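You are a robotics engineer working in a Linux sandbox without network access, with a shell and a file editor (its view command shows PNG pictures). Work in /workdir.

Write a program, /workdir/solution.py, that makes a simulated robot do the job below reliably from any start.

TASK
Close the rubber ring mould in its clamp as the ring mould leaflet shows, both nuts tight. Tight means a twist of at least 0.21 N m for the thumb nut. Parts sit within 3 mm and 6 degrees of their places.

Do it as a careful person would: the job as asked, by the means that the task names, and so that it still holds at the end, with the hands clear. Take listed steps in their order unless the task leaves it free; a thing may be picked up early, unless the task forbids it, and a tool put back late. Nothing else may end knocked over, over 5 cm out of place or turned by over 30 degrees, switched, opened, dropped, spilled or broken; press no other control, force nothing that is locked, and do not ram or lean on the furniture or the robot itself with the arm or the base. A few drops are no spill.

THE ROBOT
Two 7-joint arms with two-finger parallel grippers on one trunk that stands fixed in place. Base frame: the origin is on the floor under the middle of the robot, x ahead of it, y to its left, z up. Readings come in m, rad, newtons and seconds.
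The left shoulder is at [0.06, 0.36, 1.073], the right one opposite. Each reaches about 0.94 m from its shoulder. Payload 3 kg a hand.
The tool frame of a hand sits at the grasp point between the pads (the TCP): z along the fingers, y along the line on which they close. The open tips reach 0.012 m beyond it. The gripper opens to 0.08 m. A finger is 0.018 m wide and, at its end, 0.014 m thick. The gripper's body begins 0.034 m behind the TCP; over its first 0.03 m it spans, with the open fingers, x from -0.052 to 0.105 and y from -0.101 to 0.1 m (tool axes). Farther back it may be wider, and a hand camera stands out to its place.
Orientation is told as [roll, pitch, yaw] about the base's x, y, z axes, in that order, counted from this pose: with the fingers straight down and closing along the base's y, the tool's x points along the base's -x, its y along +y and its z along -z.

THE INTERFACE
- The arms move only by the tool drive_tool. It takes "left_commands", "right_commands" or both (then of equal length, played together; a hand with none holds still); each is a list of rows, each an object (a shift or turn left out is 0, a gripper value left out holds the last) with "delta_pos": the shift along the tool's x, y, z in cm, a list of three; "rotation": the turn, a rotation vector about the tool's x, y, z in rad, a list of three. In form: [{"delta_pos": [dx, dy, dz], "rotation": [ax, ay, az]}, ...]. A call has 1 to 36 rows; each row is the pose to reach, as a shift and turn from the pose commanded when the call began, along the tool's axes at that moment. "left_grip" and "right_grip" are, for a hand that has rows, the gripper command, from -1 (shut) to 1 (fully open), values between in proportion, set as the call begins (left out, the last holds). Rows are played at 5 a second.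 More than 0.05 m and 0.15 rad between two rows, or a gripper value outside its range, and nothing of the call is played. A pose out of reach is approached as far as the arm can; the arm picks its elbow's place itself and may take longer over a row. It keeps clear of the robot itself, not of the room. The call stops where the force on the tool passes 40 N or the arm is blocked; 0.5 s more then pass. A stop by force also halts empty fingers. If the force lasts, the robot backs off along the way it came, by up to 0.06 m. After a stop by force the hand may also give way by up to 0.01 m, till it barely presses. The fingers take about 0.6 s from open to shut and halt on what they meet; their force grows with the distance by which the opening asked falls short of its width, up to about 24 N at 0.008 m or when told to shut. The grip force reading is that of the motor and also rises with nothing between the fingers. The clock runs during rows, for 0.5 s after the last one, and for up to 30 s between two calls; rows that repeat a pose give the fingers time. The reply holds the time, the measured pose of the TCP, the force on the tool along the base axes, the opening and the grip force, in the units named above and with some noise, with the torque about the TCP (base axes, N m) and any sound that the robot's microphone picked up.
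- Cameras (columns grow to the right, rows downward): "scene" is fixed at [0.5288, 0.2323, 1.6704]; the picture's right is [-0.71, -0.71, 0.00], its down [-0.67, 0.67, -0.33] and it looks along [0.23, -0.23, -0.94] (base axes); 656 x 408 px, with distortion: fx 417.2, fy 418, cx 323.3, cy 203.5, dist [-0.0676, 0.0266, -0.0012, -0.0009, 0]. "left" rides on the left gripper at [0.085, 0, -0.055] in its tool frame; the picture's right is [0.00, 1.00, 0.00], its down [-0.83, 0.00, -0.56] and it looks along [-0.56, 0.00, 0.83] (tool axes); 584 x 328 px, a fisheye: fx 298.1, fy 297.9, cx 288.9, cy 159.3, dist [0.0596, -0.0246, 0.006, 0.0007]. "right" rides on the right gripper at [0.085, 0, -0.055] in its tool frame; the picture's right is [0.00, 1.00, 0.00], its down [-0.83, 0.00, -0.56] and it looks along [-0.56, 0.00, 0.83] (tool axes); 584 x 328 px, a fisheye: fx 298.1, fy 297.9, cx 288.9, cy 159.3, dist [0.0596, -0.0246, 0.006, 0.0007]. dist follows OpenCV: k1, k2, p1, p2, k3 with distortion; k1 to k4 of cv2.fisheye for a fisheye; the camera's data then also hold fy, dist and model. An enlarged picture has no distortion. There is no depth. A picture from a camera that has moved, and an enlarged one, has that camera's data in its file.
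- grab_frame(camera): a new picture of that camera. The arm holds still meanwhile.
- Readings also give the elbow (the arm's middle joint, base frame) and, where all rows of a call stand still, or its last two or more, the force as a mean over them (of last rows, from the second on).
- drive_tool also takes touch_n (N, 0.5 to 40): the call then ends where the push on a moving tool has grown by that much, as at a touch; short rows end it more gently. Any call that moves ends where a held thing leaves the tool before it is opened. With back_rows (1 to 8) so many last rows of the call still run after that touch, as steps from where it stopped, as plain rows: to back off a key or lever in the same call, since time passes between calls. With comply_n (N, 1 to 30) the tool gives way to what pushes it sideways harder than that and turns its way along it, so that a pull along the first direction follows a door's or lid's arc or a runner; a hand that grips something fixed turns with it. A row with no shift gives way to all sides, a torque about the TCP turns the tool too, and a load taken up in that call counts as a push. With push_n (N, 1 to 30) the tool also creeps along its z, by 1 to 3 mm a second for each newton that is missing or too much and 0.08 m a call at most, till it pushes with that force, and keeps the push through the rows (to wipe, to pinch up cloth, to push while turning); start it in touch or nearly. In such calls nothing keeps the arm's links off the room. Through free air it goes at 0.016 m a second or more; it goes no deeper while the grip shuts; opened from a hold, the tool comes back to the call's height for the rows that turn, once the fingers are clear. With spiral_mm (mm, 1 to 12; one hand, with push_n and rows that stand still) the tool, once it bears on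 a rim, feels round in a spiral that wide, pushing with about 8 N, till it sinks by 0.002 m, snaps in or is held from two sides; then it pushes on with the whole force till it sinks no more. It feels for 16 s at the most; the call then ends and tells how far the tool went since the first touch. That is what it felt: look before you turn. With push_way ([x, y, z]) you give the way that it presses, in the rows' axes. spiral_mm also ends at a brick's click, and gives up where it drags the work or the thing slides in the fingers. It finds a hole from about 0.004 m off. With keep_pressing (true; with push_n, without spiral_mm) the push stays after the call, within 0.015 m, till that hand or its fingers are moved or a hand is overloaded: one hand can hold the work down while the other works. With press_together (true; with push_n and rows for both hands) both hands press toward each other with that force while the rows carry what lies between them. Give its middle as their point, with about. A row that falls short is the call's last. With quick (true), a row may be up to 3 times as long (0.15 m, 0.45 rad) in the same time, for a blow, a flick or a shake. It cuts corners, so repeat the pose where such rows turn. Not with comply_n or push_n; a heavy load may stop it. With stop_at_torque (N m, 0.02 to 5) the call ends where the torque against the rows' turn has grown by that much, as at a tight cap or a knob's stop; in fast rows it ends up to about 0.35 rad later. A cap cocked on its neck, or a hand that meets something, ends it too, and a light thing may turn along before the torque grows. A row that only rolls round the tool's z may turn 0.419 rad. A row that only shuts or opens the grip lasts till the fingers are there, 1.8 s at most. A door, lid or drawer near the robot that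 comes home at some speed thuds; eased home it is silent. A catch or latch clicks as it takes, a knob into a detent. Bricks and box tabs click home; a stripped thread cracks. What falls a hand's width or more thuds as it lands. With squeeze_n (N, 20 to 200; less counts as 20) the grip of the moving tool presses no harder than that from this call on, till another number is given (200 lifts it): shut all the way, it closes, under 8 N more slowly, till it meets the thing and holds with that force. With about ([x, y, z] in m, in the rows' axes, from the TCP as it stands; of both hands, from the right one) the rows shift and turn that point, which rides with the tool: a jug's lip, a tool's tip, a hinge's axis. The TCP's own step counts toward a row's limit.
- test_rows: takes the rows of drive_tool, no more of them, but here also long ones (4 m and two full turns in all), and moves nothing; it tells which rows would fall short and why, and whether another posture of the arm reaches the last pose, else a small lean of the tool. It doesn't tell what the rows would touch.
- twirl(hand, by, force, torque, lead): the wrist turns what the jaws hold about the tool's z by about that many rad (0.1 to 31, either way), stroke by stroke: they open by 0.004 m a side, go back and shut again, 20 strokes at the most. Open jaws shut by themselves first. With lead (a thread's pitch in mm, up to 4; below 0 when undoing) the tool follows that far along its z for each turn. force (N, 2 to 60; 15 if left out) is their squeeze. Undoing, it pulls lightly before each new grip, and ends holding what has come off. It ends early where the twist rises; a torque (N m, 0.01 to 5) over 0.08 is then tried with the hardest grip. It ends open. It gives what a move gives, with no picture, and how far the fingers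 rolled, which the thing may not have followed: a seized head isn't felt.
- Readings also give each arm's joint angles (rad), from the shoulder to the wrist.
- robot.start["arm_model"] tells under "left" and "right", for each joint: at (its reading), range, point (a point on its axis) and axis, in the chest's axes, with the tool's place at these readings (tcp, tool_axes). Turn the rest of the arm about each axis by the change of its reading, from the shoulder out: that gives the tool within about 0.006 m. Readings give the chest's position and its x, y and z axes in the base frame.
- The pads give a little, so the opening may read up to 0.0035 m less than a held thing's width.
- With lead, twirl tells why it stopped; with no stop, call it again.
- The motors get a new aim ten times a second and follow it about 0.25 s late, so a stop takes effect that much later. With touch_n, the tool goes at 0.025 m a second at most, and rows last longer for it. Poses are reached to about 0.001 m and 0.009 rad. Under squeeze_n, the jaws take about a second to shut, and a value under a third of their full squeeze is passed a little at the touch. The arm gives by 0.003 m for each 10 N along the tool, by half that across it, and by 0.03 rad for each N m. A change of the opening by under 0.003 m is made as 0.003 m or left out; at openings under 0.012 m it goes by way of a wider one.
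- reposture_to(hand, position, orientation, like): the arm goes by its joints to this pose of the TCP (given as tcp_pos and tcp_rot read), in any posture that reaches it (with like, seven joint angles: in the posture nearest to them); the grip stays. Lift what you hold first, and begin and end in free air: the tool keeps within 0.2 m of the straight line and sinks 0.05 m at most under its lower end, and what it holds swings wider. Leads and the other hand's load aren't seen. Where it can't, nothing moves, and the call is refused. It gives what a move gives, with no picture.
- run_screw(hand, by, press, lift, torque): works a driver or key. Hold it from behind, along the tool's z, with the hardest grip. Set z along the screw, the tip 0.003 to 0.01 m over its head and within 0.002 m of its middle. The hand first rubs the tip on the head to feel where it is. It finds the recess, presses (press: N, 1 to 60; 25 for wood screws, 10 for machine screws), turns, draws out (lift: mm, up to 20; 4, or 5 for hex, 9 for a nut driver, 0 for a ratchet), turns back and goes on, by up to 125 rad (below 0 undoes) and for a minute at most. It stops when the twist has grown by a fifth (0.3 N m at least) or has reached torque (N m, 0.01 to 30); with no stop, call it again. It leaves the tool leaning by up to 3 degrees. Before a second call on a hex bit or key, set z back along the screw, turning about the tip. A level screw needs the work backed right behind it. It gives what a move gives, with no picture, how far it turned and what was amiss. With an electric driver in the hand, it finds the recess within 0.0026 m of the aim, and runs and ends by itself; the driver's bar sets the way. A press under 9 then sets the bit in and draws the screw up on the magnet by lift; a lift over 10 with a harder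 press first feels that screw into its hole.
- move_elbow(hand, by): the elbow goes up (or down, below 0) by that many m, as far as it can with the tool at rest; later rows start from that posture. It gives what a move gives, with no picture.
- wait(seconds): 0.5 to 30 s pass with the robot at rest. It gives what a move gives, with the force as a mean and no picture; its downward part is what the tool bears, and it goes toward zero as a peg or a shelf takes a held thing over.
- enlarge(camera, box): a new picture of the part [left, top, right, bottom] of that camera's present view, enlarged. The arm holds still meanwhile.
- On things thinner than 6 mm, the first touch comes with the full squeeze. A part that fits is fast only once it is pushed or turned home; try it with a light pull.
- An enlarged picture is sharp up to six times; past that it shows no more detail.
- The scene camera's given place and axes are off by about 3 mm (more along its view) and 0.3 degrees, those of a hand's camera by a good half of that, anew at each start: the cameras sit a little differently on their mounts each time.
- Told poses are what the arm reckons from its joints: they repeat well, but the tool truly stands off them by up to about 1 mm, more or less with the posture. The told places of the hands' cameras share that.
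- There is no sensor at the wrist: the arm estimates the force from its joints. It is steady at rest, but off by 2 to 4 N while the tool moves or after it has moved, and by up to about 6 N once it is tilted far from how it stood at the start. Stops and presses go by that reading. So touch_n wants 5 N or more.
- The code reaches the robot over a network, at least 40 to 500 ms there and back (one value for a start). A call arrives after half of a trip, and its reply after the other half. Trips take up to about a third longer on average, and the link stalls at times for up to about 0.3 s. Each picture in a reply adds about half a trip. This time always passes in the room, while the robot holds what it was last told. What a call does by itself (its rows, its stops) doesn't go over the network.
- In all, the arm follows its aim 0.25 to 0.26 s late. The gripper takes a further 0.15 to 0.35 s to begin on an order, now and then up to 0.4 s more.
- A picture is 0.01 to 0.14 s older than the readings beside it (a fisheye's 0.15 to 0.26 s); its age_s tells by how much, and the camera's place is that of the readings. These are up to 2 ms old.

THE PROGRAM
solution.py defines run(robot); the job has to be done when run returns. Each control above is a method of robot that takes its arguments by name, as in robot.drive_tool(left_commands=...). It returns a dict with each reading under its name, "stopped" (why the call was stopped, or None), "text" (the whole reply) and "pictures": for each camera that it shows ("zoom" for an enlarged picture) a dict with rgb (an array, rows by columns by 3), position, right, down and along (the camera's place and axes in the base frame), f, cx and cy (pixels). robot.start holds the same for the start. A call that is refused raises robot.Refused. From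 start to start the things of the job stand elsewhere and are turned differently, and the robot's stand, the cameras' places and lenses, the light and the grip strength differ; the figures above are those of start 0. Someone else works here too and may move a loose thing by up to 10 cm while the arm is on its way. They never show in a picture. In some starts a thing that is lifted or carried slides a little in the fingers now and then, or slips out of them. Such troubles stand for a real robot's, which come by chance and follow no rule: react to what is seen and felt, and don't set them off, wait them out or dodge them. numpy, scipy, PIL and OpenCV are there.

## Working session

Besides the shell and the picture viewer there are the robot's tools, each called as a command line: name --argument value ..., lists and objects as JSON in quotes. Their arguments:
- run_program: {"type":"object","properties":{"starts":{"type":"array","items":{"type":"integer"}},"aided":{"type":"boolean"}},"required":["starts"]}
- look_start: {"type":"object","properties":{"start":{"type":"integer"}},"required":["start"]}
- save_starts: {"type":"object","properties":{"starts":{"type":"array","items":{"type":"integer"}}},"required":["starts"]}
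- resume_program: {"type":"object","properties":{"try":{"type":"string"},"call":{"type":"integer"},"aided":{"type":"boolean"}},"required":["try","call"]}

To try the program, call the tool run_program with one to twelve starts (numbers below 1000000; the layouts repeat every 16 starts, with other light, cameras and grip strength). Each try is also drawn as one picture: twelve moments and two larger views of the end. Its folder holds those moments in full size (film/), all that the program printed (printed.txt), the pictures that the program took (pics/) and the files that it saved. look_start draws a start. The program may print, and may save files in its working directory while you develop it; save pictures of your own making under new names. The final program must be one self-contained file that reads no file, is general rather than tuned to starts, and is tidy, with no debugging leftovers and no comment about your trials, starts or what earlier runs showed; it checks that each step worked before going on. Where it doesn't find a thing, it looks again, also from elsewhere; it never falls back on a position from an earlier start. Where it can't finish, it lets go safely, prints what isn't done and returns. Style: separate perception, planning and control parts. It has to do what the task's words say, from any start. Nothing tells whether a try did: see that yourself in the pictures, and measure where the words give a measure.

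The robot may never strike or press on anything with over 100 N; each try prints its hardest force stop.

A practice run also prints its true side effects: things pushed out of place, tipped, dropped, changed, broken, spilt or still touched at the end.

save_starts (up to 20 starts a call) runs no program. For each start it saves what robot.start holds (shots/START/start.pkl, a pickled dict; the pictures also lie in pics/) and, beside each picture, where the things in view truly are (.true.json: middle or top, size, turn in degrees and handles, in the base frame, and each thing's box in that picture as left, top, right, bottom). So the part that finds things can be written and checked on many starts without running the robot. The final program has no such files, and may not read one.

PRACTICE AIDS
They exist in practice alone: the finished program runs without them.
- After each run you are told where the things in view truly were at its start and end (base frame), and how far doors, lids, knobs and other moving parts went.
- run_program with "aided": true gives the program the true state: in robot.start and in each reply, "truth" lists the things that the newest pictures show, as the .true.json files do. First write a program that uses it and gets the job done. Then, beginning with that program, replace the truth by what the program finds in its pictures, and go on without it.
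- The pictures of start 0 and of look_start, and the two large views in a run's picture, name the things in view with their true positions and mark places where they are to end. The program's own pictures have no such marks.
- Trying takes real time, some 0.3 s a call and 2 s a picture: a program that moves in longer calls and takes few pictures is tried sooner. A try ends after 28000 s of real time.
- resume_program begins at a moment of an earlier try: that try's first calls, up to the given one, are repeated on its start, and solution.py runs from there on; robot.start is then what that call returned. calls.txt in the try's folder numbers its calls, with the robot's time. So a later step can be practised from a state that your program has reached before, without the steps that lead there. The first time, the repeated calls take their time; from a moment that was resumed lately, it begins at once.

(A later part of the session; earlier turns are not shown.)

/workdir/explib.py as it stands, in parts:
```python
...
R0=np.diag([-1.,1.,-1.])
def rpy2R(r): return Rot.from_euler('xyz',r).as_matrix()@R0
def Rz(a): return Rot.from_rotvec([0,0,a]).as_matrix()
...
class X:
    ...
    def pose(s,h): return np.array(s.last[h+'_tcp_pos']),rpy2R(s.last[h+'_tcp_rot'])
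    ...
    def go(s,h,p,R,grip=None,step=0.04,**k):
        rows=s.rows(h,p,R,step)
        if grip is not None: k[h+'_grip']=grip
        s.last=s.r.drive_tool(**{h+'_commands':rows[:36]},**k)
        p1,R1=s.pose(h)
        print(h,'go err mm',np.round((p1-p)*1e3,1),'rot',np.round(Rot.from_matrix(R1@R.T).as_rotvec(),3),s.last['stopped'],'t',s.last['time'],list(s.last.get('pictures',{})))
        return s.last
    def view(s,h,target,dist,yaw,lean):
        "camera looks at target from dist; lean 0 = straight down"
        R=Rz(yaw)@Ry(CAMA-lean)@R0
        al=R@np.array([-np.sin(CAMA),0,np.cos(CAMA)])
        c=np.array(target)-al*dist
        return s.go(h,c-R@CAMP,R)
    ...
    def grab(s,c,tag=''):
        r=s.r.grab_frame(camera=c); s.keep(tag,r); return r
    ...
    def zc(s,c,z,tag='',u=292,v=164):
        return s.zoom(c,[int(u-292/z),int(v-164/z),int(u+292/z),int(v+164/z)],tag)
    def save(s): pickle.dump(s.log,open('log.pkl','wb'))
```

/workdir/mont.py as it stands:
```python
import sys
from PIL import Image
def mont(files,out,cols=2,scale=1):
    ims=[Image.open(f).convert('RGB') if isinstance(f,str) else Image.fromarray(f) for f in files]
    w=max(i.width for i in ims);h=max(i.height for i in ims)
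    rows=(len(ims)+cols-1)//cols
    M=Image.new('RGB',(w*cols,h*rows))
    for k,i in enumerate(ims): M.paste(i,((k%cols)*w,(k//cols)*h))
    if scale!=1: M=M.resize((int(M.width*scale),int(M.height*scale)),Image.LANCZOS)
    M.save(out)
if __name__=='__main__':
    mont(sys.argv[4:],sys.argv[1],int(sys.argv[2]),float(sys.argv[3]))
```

View /workdir/v/a.png

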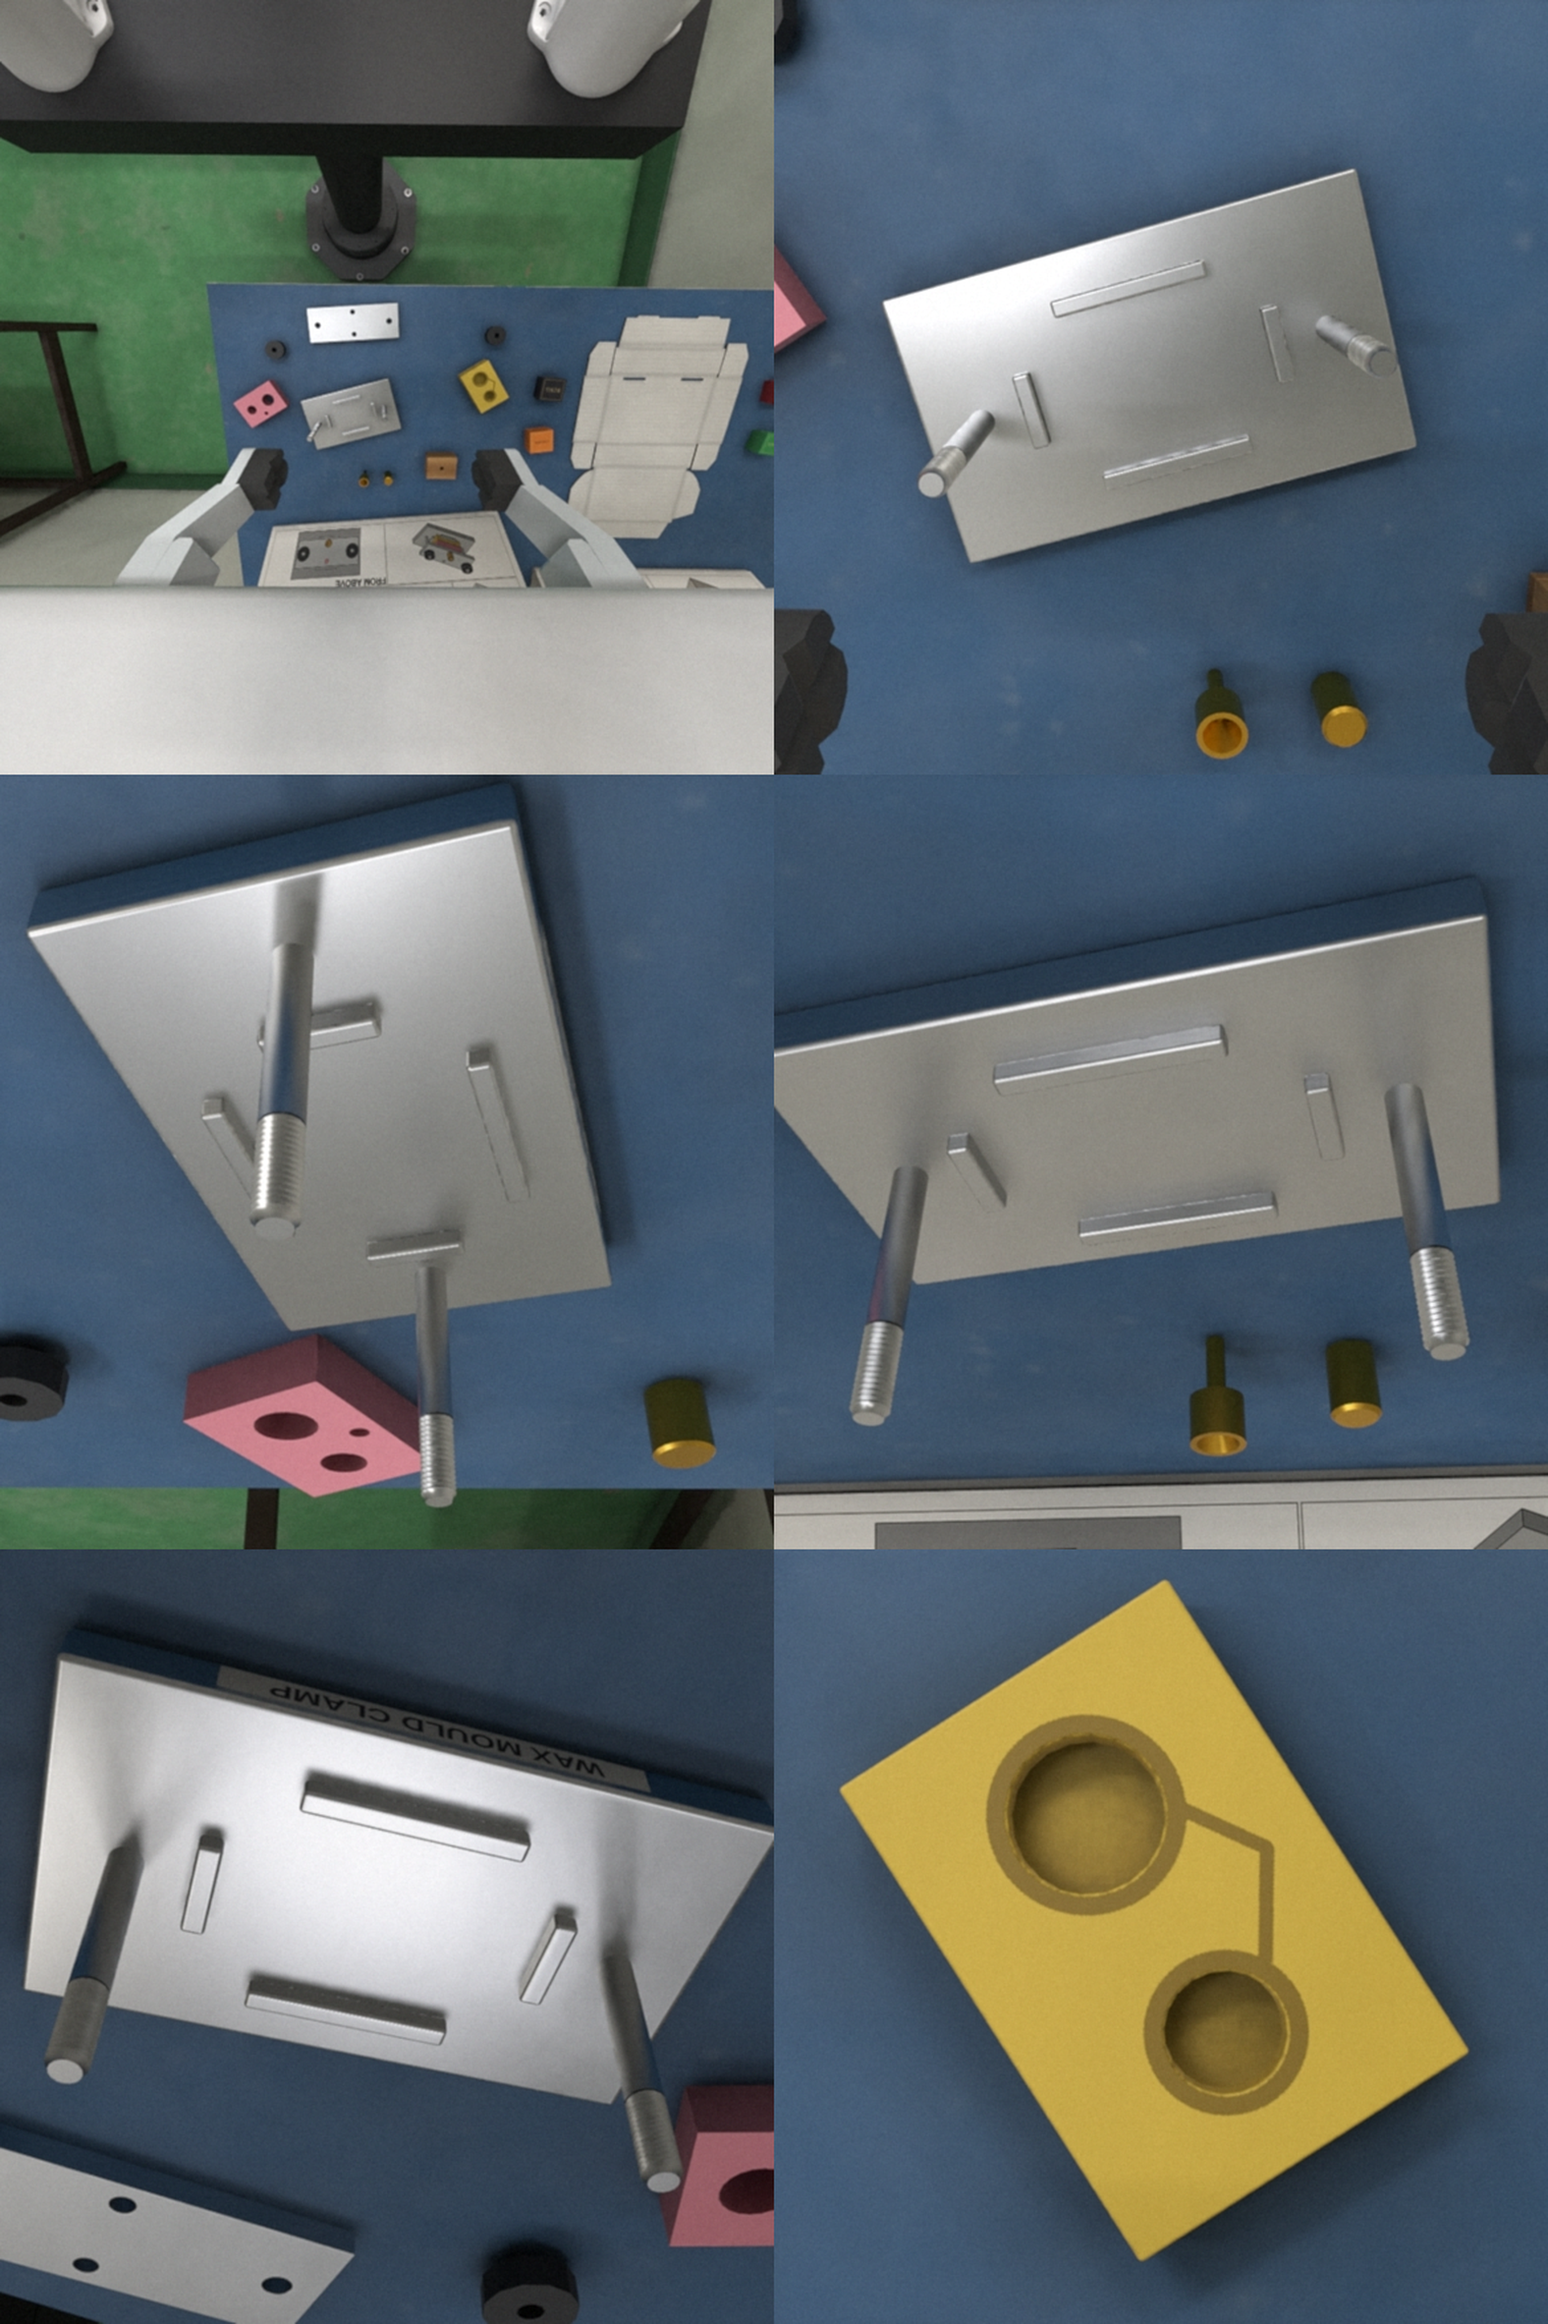

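View /workdir/v/b.png

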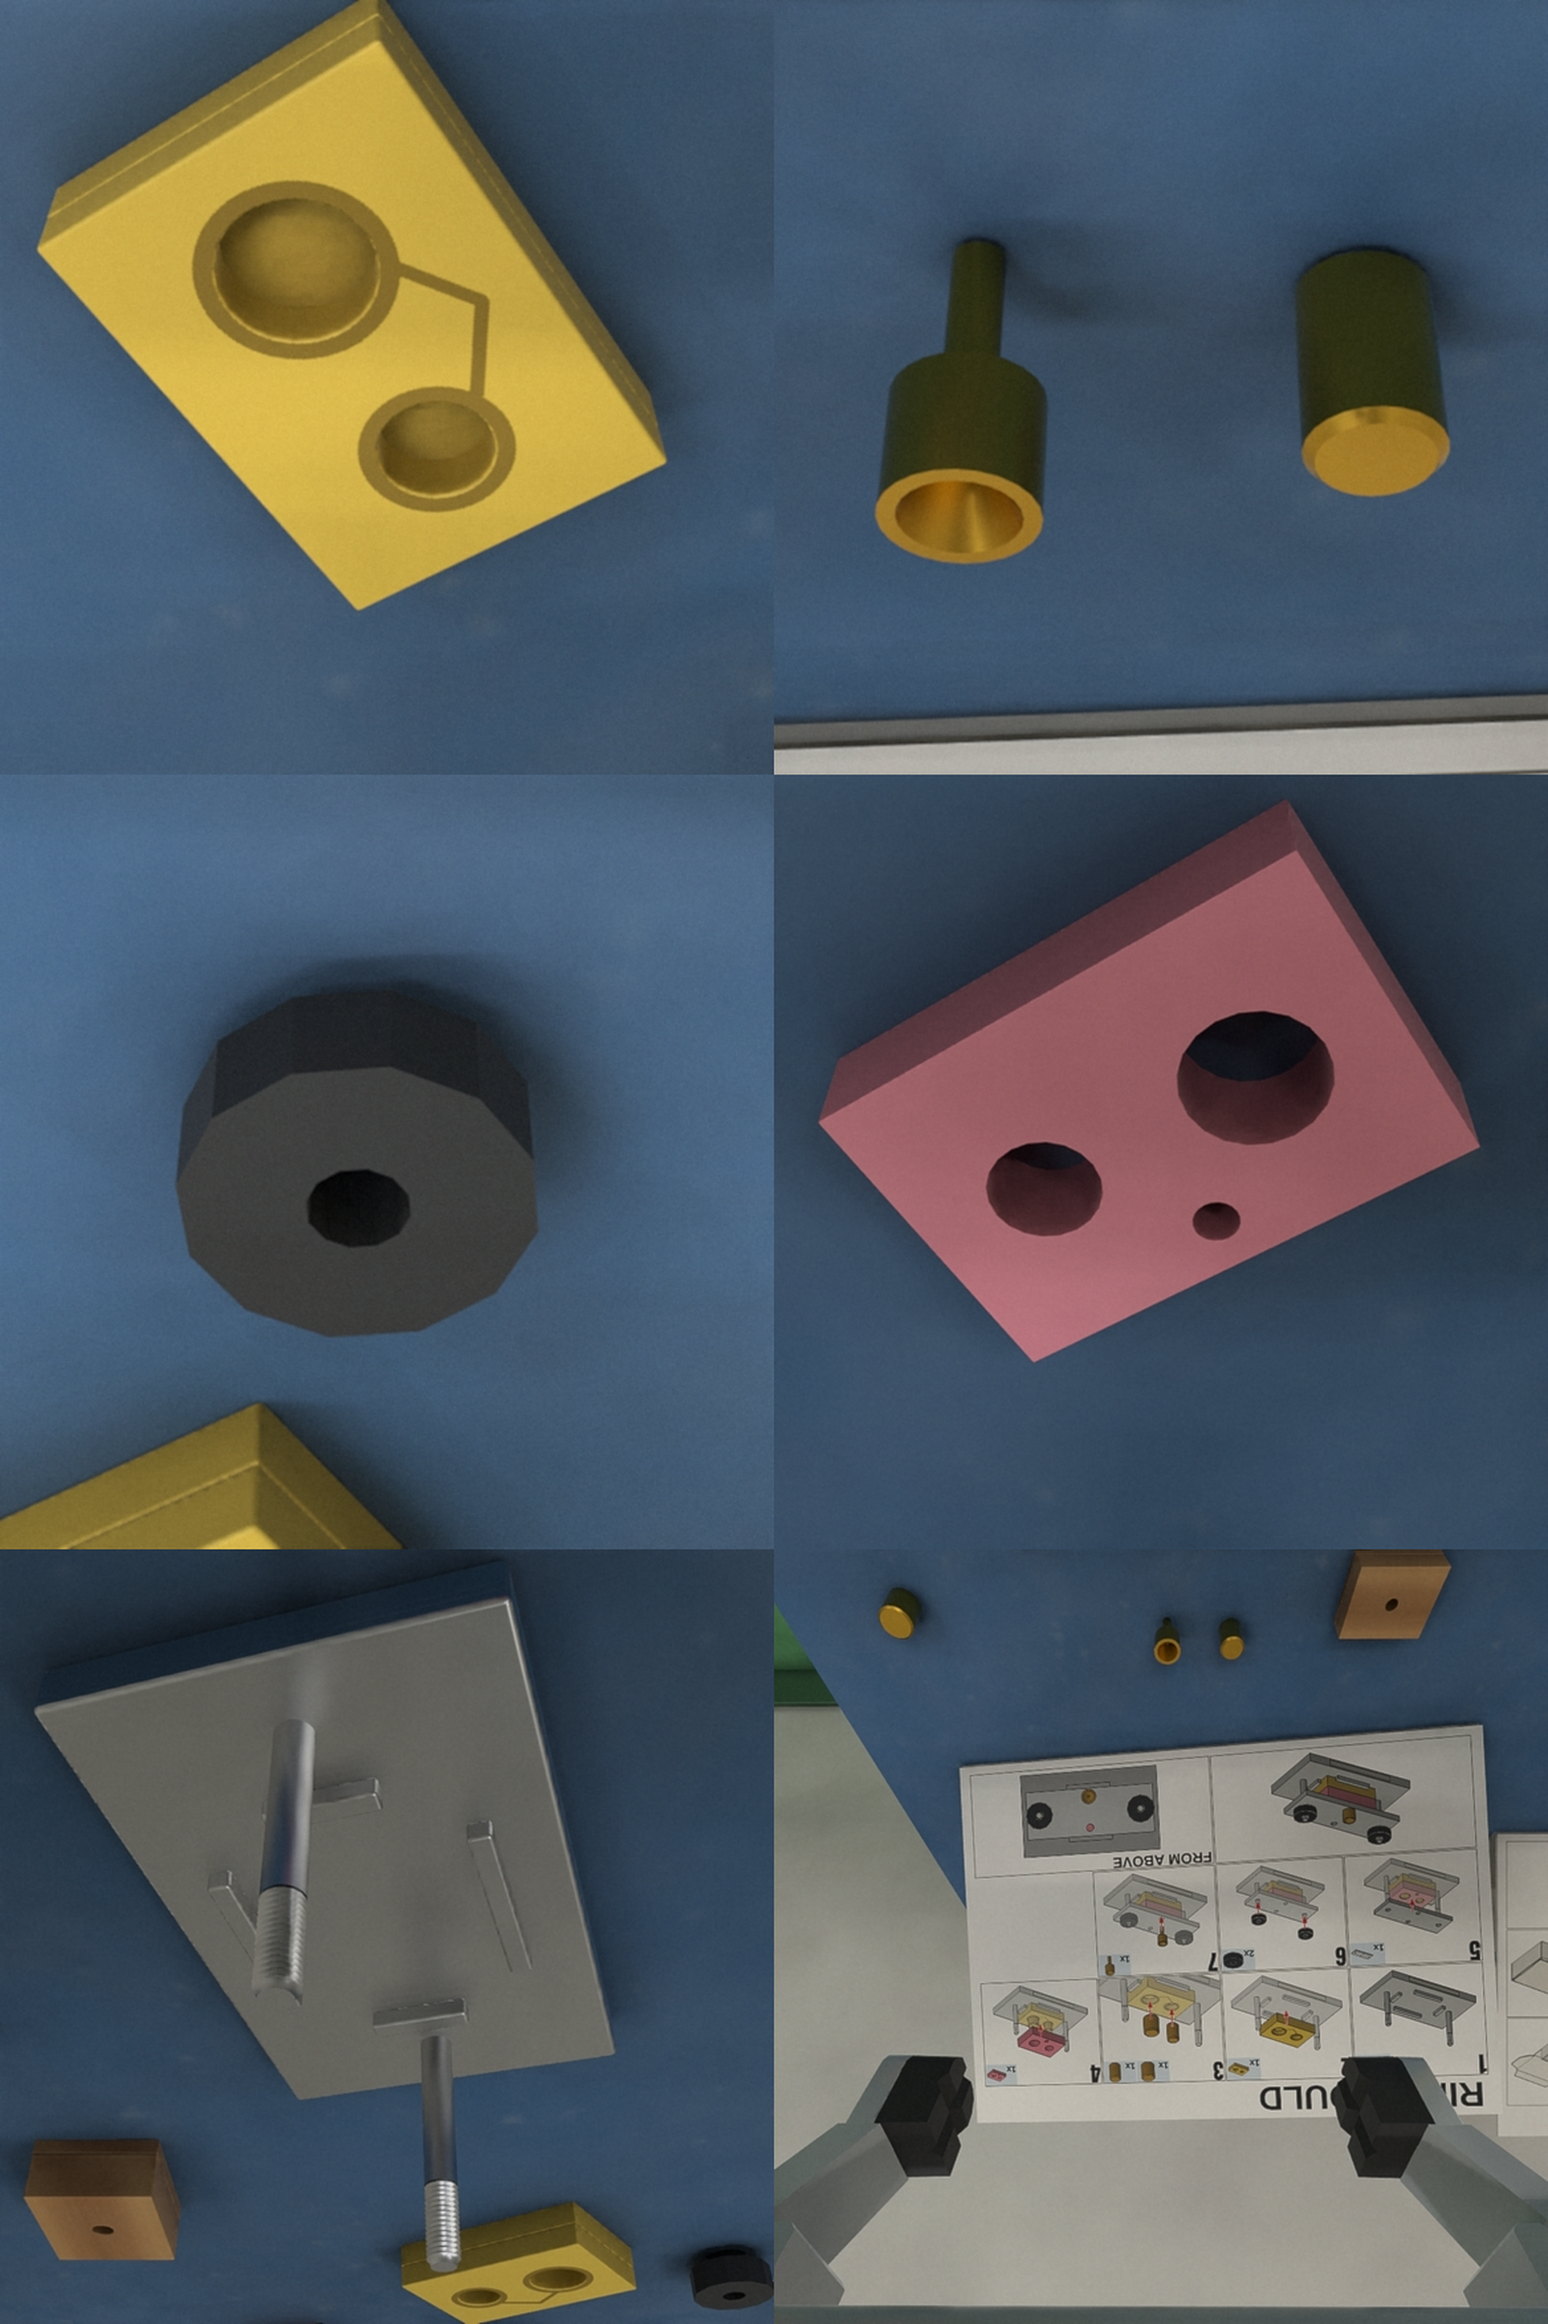

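View /workdir/v/c.png

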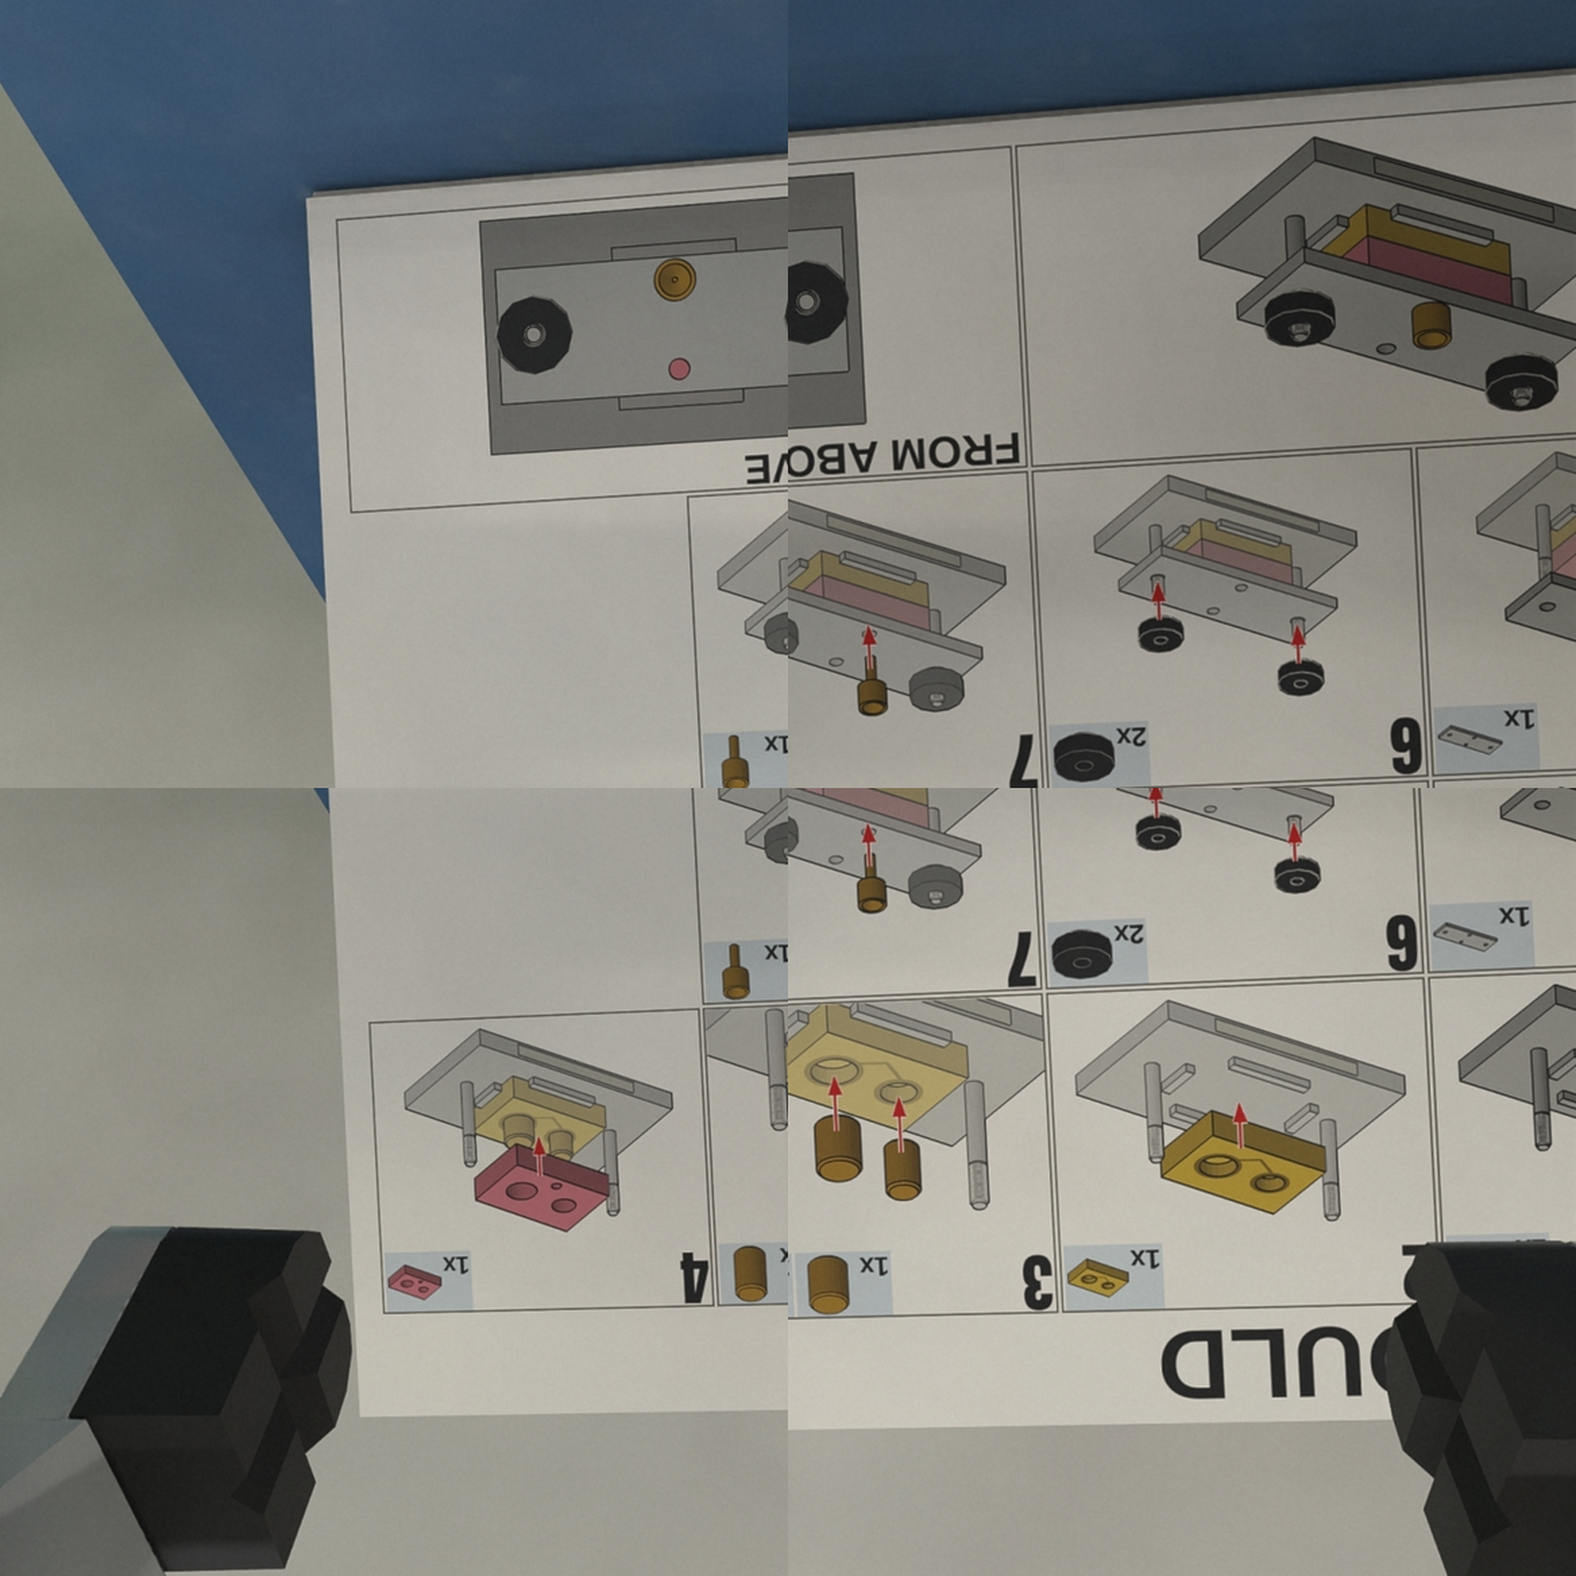

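```bash
cd /workdir; sed -i 's/return s.zoom(c,\[int(u-292\/z).*/h=min(292\/z,163); return s.zoom(c,[int(u-h),int(v-h),int(u+h),int(v+h)],tag)/' explib.py; cat explib.py > solution.py; cat >> solution.py <<'E'
def run(robot):
    x=X(robot)
    P=np.array([0.5,0.15,0.95])
    x.go('right',[0.45,-0.35,1.05],R0)
    x.go('left',P,R0,grip=0)
    x.view('right',P+[-0.02,0,0.05],0.45,np.pi/2,1.5); x.zc('right',3,'hand0')
    x.go('left',P,Rz(-np.pi/2)@R0); x.zc('right',3,'hand90')
    x.go('left',P,Rz(-np.pi)@R0); x.zc('right',3,'hand180')
    x.go('right',[0.45,-0.35,1.05],R0)
    x.go('left',P,Rz(-np.pi/2)@R0)
    x.go('left',P,R0,grip=1)
    x.view('left',[0.445,0.262,0.747],0.25,-0.5,1.25); x.zc('left',6,'nut')
    x.view('left',[0.69,0.08,0.755],0.25,-0.6,1.25); x.zc('left',6,'bush')
    x.view('left',[0.579,0.035,0.775],0.25,0,1.25); x.zc('left',3,'clamp')
    x.go('left',[0.6,0.1,0.9],R0)
    def step(d,w=(0,0,0),n=1):
        p0,R=x.pose('left')
        x.last=robot.drive_tool(left_commands=[dict(delta_pos=list(np.array(d)/10),rotation=list(w))]*n)
        p1,R1=x.pose('left')
        print(d,w,'->',np.round(R.T@(p1-p0)*1e3,1),np.round(Rot.from_matrix(R.T@R1).as_rotvec(),3),x.last['left_contact_force'],x.last['time'])
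    step([0,0,0]);step([0,0,0],n=4)
    for d in ([.3,0,0],[.3,0,0],[.3,0,0],[-.3,0,0],[-.3,0,0],[-.3,0,0],[0,.3,0],[0,.3,0],[0,.3,0],[0,-.3,0],[0,-.3,0],[0,-.3,0],[1,0,0],[-1,0,0],[0,0,5],[0,0,5],[0,0,5],[0,0,5],[0,0,-5],[0,0,5]): step(d)
    for w in ([.004,0,0],[.004,0,0],[-.004,0,0],[0,.004,0],[0,.004,0],[0,0,.004],[0,0,.004],[0,0,.004]): step([0,0,0],w)
    x.save()
E
```

```text
(no output)
```

run_program --starts '[2]'

```text
start 2: the program ran to its end; ended at 66 s after 48 calls; force stops 0; side effects: none; picture: runs/005_start2/film.png
truly, at the start (base frame, m): mould clamp middle [0.579, 0.035, 0.776], turned 106.0 degrees; yellow mould half middle [0.528, 0.251, 0.748], turned -147.0 degrees; pink mould half middle [0.561, -0.114, 0.748], turned 122.0 degrees; pressure plate middle [0.429, 0.04, 0.744], turned -86.0 degrees; slim brass core middle [0.694, 0.099, 0.751], turned -44.0 degrees; stout brass core middle [0.678, -0.107, 0.751], turned -40.0 degrees; brass sprue bush middle [0.689, 0.057, 0.757], turned -16.0 degrees; thumb nut middle [0.472, -0.084, 0.747], turned 164.0 degrees; thumb nut middle [0.445, 0.262, 0.747], turned -129.0 degrees; black case middle [0.53, 0.36, 0.749], turned -94.0 degrees; bush block middle [0.67, 0.19, 0.75], turned -90.0 degrees; orange case middle [0.62, 0.355, 0.749], turned -82.0 degrees; white card box right front ear middle [0.483, 0.442, 0.741], turned to -0.0 degrees (shut 90.0, open 0.0); white card box right side middle [0.568, 0.442, 0.741], turned to 0.0 degrees (shut 90.0, open 0.0); white card box right back ear middle [0.651, 0.442, 0.741], turned to 0.0 degrees (shut 90.0, open 0.0); ring mould leaflet middle [0.881, 0.103, 0.873], turned -84.0 degrees
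truly, at the end (base frame, m): mould clamp middle [0.579, 0.035, 0.776], turned 106.0 degrees; yellow mould half middle [0.528, 0.251, 0.748], turned -147.0 degrees; pink mould half middle [0.561, -0.114, 0.748], turned 122.0 degrees; pressure plate middle [0.429, 0.04, 0.744], turned -86.0 degrees; slim brass core middle [0.694, 0.099, 0.751], turned -44.0 degrees; stout brass core middle [0.678, -0.107, 0.751], turned -40.0 degrees; brass sprue bush middle [0.689, 0.057, 0.757], turned -16.0 degrees; thumb nut middle [0.472, -0.084, 0.747], turned 164.0 degrees; thumb nut middle [0.445, 0.262, 0.747], turned -129.0 degrees; bush block middle [0.67, 0.19, 0.75], turned -90.0 degrees; black case middle [0.53, 0.36, 0.749], turned -94.0 degrees; orange case middle [0.62, 0.355, 0.749], turned -82.0 degrees; ring mould leaflet middle [0.881, 0.103, 0.873], turned -84.0 degrees; white card box right side middle [0.568, 0.442, 0.741], turned to 0.0 degrees (shut 90.0, open 0.0); white card box right front ear middle [0.483, 0.442, 0.741], turned to -0.0 degrees (shut 90.0, open 0.0); white card box right back ear middle [0.651, 0.442, 0.741], turned to 0.0 degrees (shut 90.0, open 0.0)
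truly, parts that move: white card box right front ear turns from 90 (shut) to 0 (open) degrees: -0 at the start, -0 to -0 on the way, -0 at the end; white card box right side turns from 90 (shut) to 0 (open) degrees: 0 at the start, 0 to 0 on the way, 0 at the end; white card box right back ear turns from 90 (shut) to 0 (open) degrees: 0 at the start, 0 to 0 on the way, 0 at the end; white card box inner wall turns from 90 (shut) to 0 (open) degrees: 0 at the start, 0 to 0 on the way, 0 at the end; white card box wall top turns from 90 (shut) to 0 (open) degrees: -0 at the start, -0 to -0 on the way, -0 at the end; white card box front wall turns from 90 (shut) to 0 (open) degrees: -0 at the start, -0 to -0 on the way, -0 at the end
4 -0.   ] None t 32.7 []
left go err mm [-0.6  0.7  0.1] rot [-0.007 -0.006  0.002] None t 35.2 []
left go err mm [-78.5 -31.4 -20.1] rot [-0.002 -0.33  -0.   ] None t 37.1 []
[0, 0, 0] (0, 0, 0) -> [ 0.1 -0.2  0.1] [0.001 0.    0.002] [-2.2, 2.1, 0.7] 38.0
[0, 0, 0] (0, 0, 0) -> [ 0.1 -0.1 -0. ] [0. 0. 0.] [-2.3, 2.1, 0.7] 39.6
[0.3, 0, 0] (0, 0, 0) -> [-0.1  0.1  0. ] [0. 0. 0.] [-2.2, 2.1, 0.7] 40.5
[0.3, 0, 0] (0, 0, 0) -> [ 0.1 -0.1 -0. ] [0. 0. 0.] [-2.3, 2.1, 0.7] 41.5
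[0.3, 0, 0] (0, 0, 0) -> [ 0.9  0.5 -0.2] [0. 0. 0.] [-1.1, 2.0, 1.0] 42.4
[-0.3, 0, 0] (0, 0, 0) -> [0. 0. 0.] [0. 0. 0.] [-1.2, 2.0, 1.0] 43.4
[-0.3, 0, 0] (0, 0, 0) -> [-0.8 -0.3  0.6] [0. 0. 0.] [-1.8, 2.3, 0.8] 44.3
[-0.3, 0, 0] (0, 0, 0) -> [-0.  -0.  -0.1] [0. 0. 0.] [-1.8, 2.3, 0.8] 45.3
[0, 0.3, 0] (0, 0, 0) -> [ 0.1 -0.  -0. ] [0. 0. 0.] [-1.8, 2.3, 0.8] 46.3
[0, 0.3, 0] (0, 0, 0) -> [0. 0. 0.] [0. 0. 0.] [-1.8, 2.3, 0.8] 47.2
[0, 0.3, 0] (0, 0, 0) -> [-0.6  1.   0.1] [0. 0. 0.] [-1.5, 1.7, 0.9] 48.2
[0, -0.3, 0] (0, 0, 0) -> [-0.  -0.1  0. ] [0. 0. 0.] [-1.5, 1.7, 0.8] 49.1
[0, -0.3, 0] (0, 0, 0) -> [ 0.2 -0.8 -0.1] [0. 0. 0.] [-1.1, 2.3, 0.6] 50.1
[0, -0.3, 0] (0, 0, 0) -> [ 0.1  0.1 -0. ] [0. 0. 0.] [-1.2, 2.3, 0.6] 51.0
[1, 0, 0] (0, 0, 0) -> [ 0.8 -0.1 -0.4] [0. 0. 0.] [-0.1, 1.9, 0.4] 52.0
[-1, 0, 0] (0, 0, 0) -> [-0.9 -0.1  0.4] [0. 0. 0.] [-0.7, 1.9, 1.0] 53.0
[0, 0, 5] (0, 0, 0) -> [ 0.3 -0.6  5.1] [0. 0. 0.] [-1.8, 1.1, 2.2] 53.9
[0, 0, 5] (0, 0, 0) -> [-0.5  0.7  5.1] [ 0.001 -0.    -0.002] [-1.0, 1.7, 2.2] 54.9
[0, 0, 5] (0, 0, 0) -> [-0.   0.4  4.9] [-0.001  0.     0.002] [-0.2, 1.3, 1.0] 55.9
[0, 0, 5] (0, 0, 0) -> [-0.2 -0.9  4.7] [0. 0. 0.] [0.4, 2.2, 0.8] 56.9
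[0, 0, -5] (0, 0, 0) -> [ 0.4  0.5 -4.6] [0. 0. 0.] [-0.1, 0.4, -1.1] 57.8
[0, 0, 5] (0, 0, 0) -> [ 0.3 -0.9  4.1] [0.002 0.    0.   ] [-0.5, 1.0, -0.9] 58.8
[0, 0, 0] [0.004, 0, 0] -> [-0.7  0.4  1. ] [-0.002 -0.    -0.   ] [-0.4, 1.3, -1.4] 59.7
[0, 0, 0] [0.004, 0, 0] -> [-0.1  0.1  0. ] [0.012 0.002 0.005] [-0.3, 1.5, -1.7] 60.6
[0, 0, 0] [-0.004, 0, 0] -> [-0.  -0.  -0.1] [0. 0. 0.] [-0.4, 1.3, -1.6] 61.6
[0, 0, 0] [0, 0.004, 0] -> [ 0.   0.1 -0. ] [0. 0. 0.] [-0.4, 1.3, -1.7] 62.5
[0, 0, 0] [0, 0.004, 0] -> [ 0.3 -0.2 -0.4] [-0.005  0.005 -0.005] [-0.7, 1.5, -2.4] 63.5
[0, 0, 0] [0, 0, 0.004] -> [-0.1  0.1  0. ] [0. 0. 0.] [-0.7, 1.5, -2.5] 64.4
[0, 0, 0] [0, 0, 0.004] -> [0. 0. 0.] [0.003 0.    0.009] [-0.4, 1.6, -2.6] 65.4
[0, 0, 0] [0, 0, 0.004] -> [0. 0. 0.] [0. 0. 0.] [-0.3, 1.6, -2.6] 66.4
```

```bash
cd /workdir; head -12 runs/005_start2/printed.txt; cat > grid.py <<'E'
import pickle,numpy as np,cv2,sys
from explib import *
from mont import mont
def proj(p,X):
    d=np.asarray(X)-p['position']; z=d@p['along']
    return np.stack([p['cx']+p['f']*(d@p['right'])/z,p['cy']+p.get('fy',p['f'])*(d@p['down'])/z],-1)
def ortho(p,o,ex,ey,xr,yr,res):
    xs=np.arange(xr[0],xr[1],res);ys=np.arange(yr[0],yr[1],res)
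    X=o+xs[None,:,None]*ex+ys[:,None,None]*ey
    uv=proj(p,X).astype(np.float32)
    return cv2.remap(p['rgb'],uv[...,0],uv[...,1],cv2.INTER_CUBIC)
def grid(im,xr,yr,res,st):
    im=im.copy();ov=im.copy()
    for x in np.arange(np.ceil(xr[0]/st)*st,xr[1],st):
        u=int(round((x-xr[0])/res));cv2.line(ov,(u,0),(u,im.shape[0]),(255,0,0),1);cv2.putText(im,'%d'%round(x*1e3),(u+1,10),0,.35,(255,255,0));cv2.putText(ov,'%d'%round(x*1e3),(u+1,10),0,.35,(255,255,0))
    for y in np.arange(np.ceil(yr[0]/st)*st,yr[1],st):
        v=int(round((y-yr[0])/res));cv2.line(ov,(0,v),(im.shape[1],v),(255,0,0),1);cv2.putText(im,'%d'%round(y*1e3),(1,v-1),0,.35,(255,255,0));cv2.putText(ov,'%d'%round(y*1e3),(1,v-1),0,.35,(255,255,0))
    return cv2.addWeighted(im,.65,ov,.35,0)
E
python3 - <<'E'
from grid import *
L=pickle.load(open('runs/005_start2/log.pkl','rb'))
ims=[]
for tag,k,p,st in L[:3]:
    o=np.array(st['left_tcp_pos']);R=rpy2R(st['left_tcp_rot'])
    ex=R[:,1] if tag=='hand90' else R[:,0]
    xr=(-.13,.13);yr=(-.18,.03);res=.0005
    ims.append(grid(ortho(p,o,ex,R[:,2],xr,yr,res),xr,yr,res,.02))
mont(ims,'v/a.png',3)
mont([l[2]['rgb'] for l in L[3:6]],'v/b.png',3,0.85)
E
```

```text
right go err mm [-0.4  0.7 -1. ] rot [ 0.002 -0.003  0.002] None t 2.1 []
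left go err mm [-0.1  0.1  0. ] rot [ 0.004 -0.002  0.003] None t 3.4 []
right go err mm [ 0.7 -1.2  1.4] rot [ 0.001  0.006 -0.002] None t 7.0 []
left go err mm [-0.2  0.1  0. ] rot [ 0.002 -0.    -0.005] None t 10.6 []
left go err mm [ 0.2  0.2 -0.1] rot [-0.004 -0.     0.   ] None t 14.3 []
right go err mm [0.  0.3 0.2] rot [-0.002  0.    -0.004] None t 18.4 []
left go err mm [-0.2  0.   0. ] rot [0.002 0.002 0.005] None t 21.7 []
left go err mm [-0.3 -0.4 -0.1] rot [-0.002 -0.002 -0.002] None t 25.0 []
left go err mm [ 4.7 -3.7  2.9] rot [0.006 0.017 0.011] None t 30.0 []
left go err mm [-0.5 -0.7  0.8] rot [ 0.001  0.004 -0.   ] None t 32.7 []
left go err mm [-0.6  0.7  0.1] rot [-0.007 -0.006  0.002] None t 35.2 []
left go err mm [-78.5 -31.4 -20.1] rot [-0.002 -0.33  -0.   ] None t 37.1 []
```

View /workdir/v/a.png

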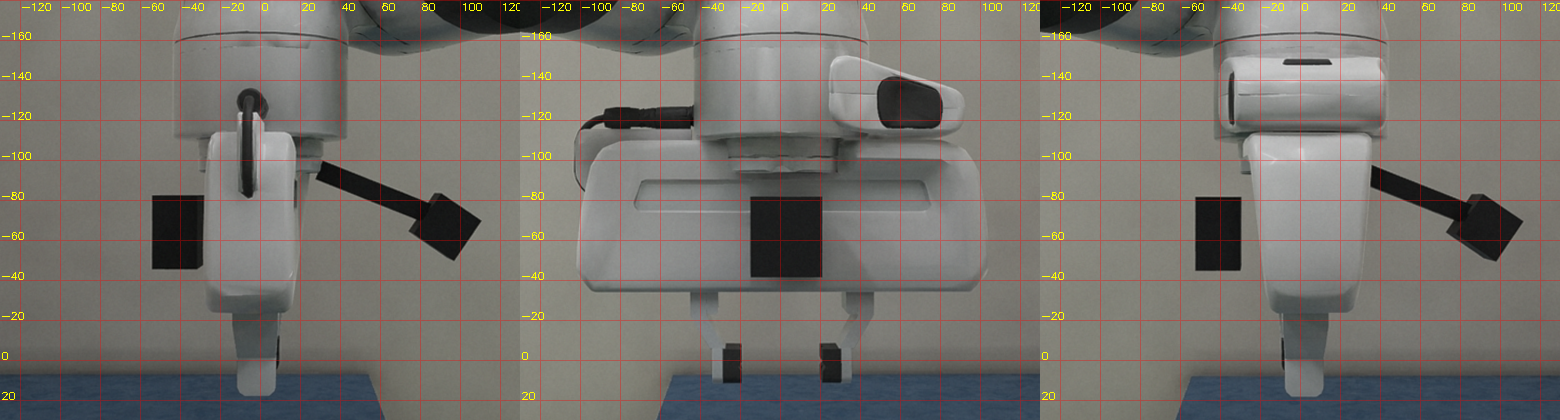

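View /workdir/v/b.png

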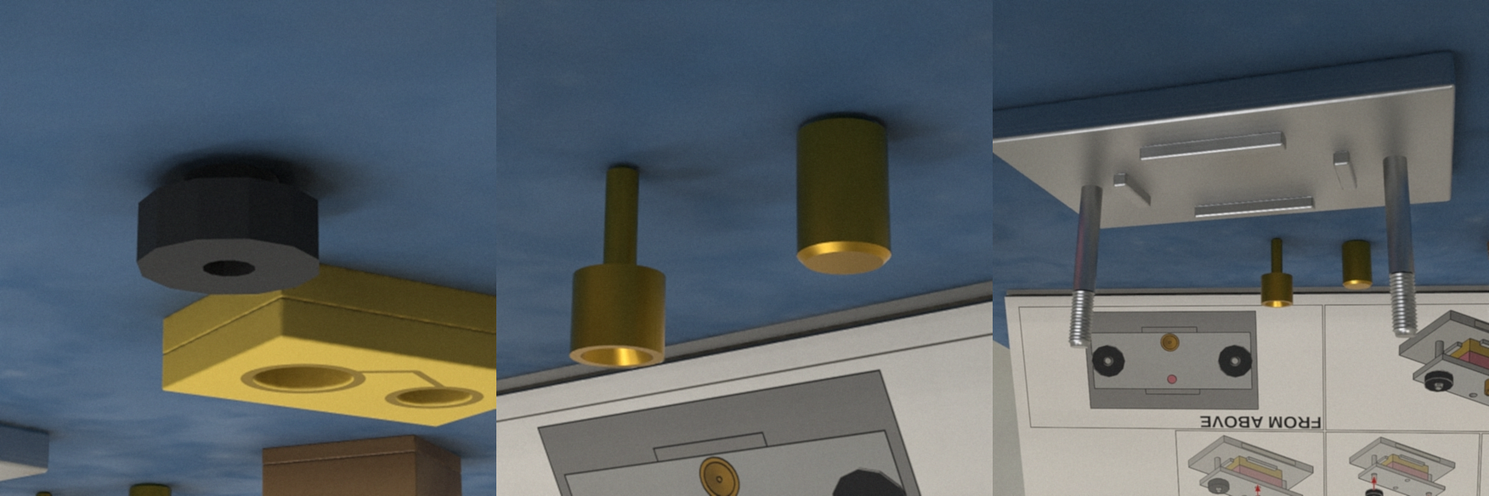

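```bash
cd /workdir; cat explib.py > solution.py; cat >> solution.py <<'E'
def run(robot):
    x=X(robot)
    x.go('right',[0.45,-0.35,1.05],R0)
    x.go('left',[0.6,0.1,0.9],R0)
    x.go('left',[0.6,0.1,0.9],R0)
    tr=[]
    def step(d,w=(0,0,0),n=1):
        x.last=robot.drive_tool(left_commands=[dict(delta_pos=list(np.array(d)/10),rotation=list(w))]*n)
        tr.append(list(d)+list(w)+x.last['left_tcp_pos']+x.last['left_tcp_rot']+x.last['left_joint angles'])
    for i in range(25): step([0.2,0,0])
    for i in range(25): step([-0.2,0,0])
    for i in range(20): step([0,0.25,0])
    for i in range(30): step([0,0,0.5])
    for i in range(20): step([0,0,0],[0,0.002,0])
    np.save('tr.npy',np.array(tr))
    r=robot.test_rows(left_commands=[dict(delta_pos=[-10,0,0]),dict(delta_pos=[-30,0,0]),dict(delta_pos=[0,0,0],rotation=[0,0,-2.5])]); print(r)
    r=robot.test_rows(left_commands=[dict(delta_pos=[-10,0,0])]); print(r)
    a=np.radians(106-180); R=Rz(a)@R0
    c=np.array([0.579,0.035,0]) - R[:,0]*-0.008
    x.go('left',c+[0,0,0.86],R)
    x.go('left',c+[0,0,0.79],R,step=0.02)
    r=x.go('left',c+[0,0,0.755],R,step=0.005,touch_n=6); print(r['left_tcp_pos'],r['left_contact_force'])
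    p,_=x.pose('left')
    x.go('left',p+[0,0,0.001],R)
    r=robot.wait(seconds=1); print(r['left_contact_force'])
    x.last=robot.drive_tool(left_commands=[{}],left_grip=-1); print(x.last['text'])
    x.grab('left')
    x.go('left',p+[0,0,0.03],R,step=0.005)
    r=robot.wait(seconds=1); print(r['left_contact_force'],r['left_moment'],r['left_gripper_width'])
    x.grab('left')
    q=p+[0.0,0.0,0.03]
    R2=Rz(-0.9)@R
    x.go('left',q+[-0.03,0.085,0],R2,step=0.01)
    r=x.go('left',q+[-0.03,0.085,-0.035],R2,step=0.003,touch_n=8); print(r['left_tcp_pos'],r['left_contact_force'],r['text'][-300:])
    x.last=robot.drive_tool(left_commands=[{}],left_grip=1)
    x.go('left',q+[-0.03,0.085,0.12],R2)
    x.save()
E
```

```text
(no output)
```

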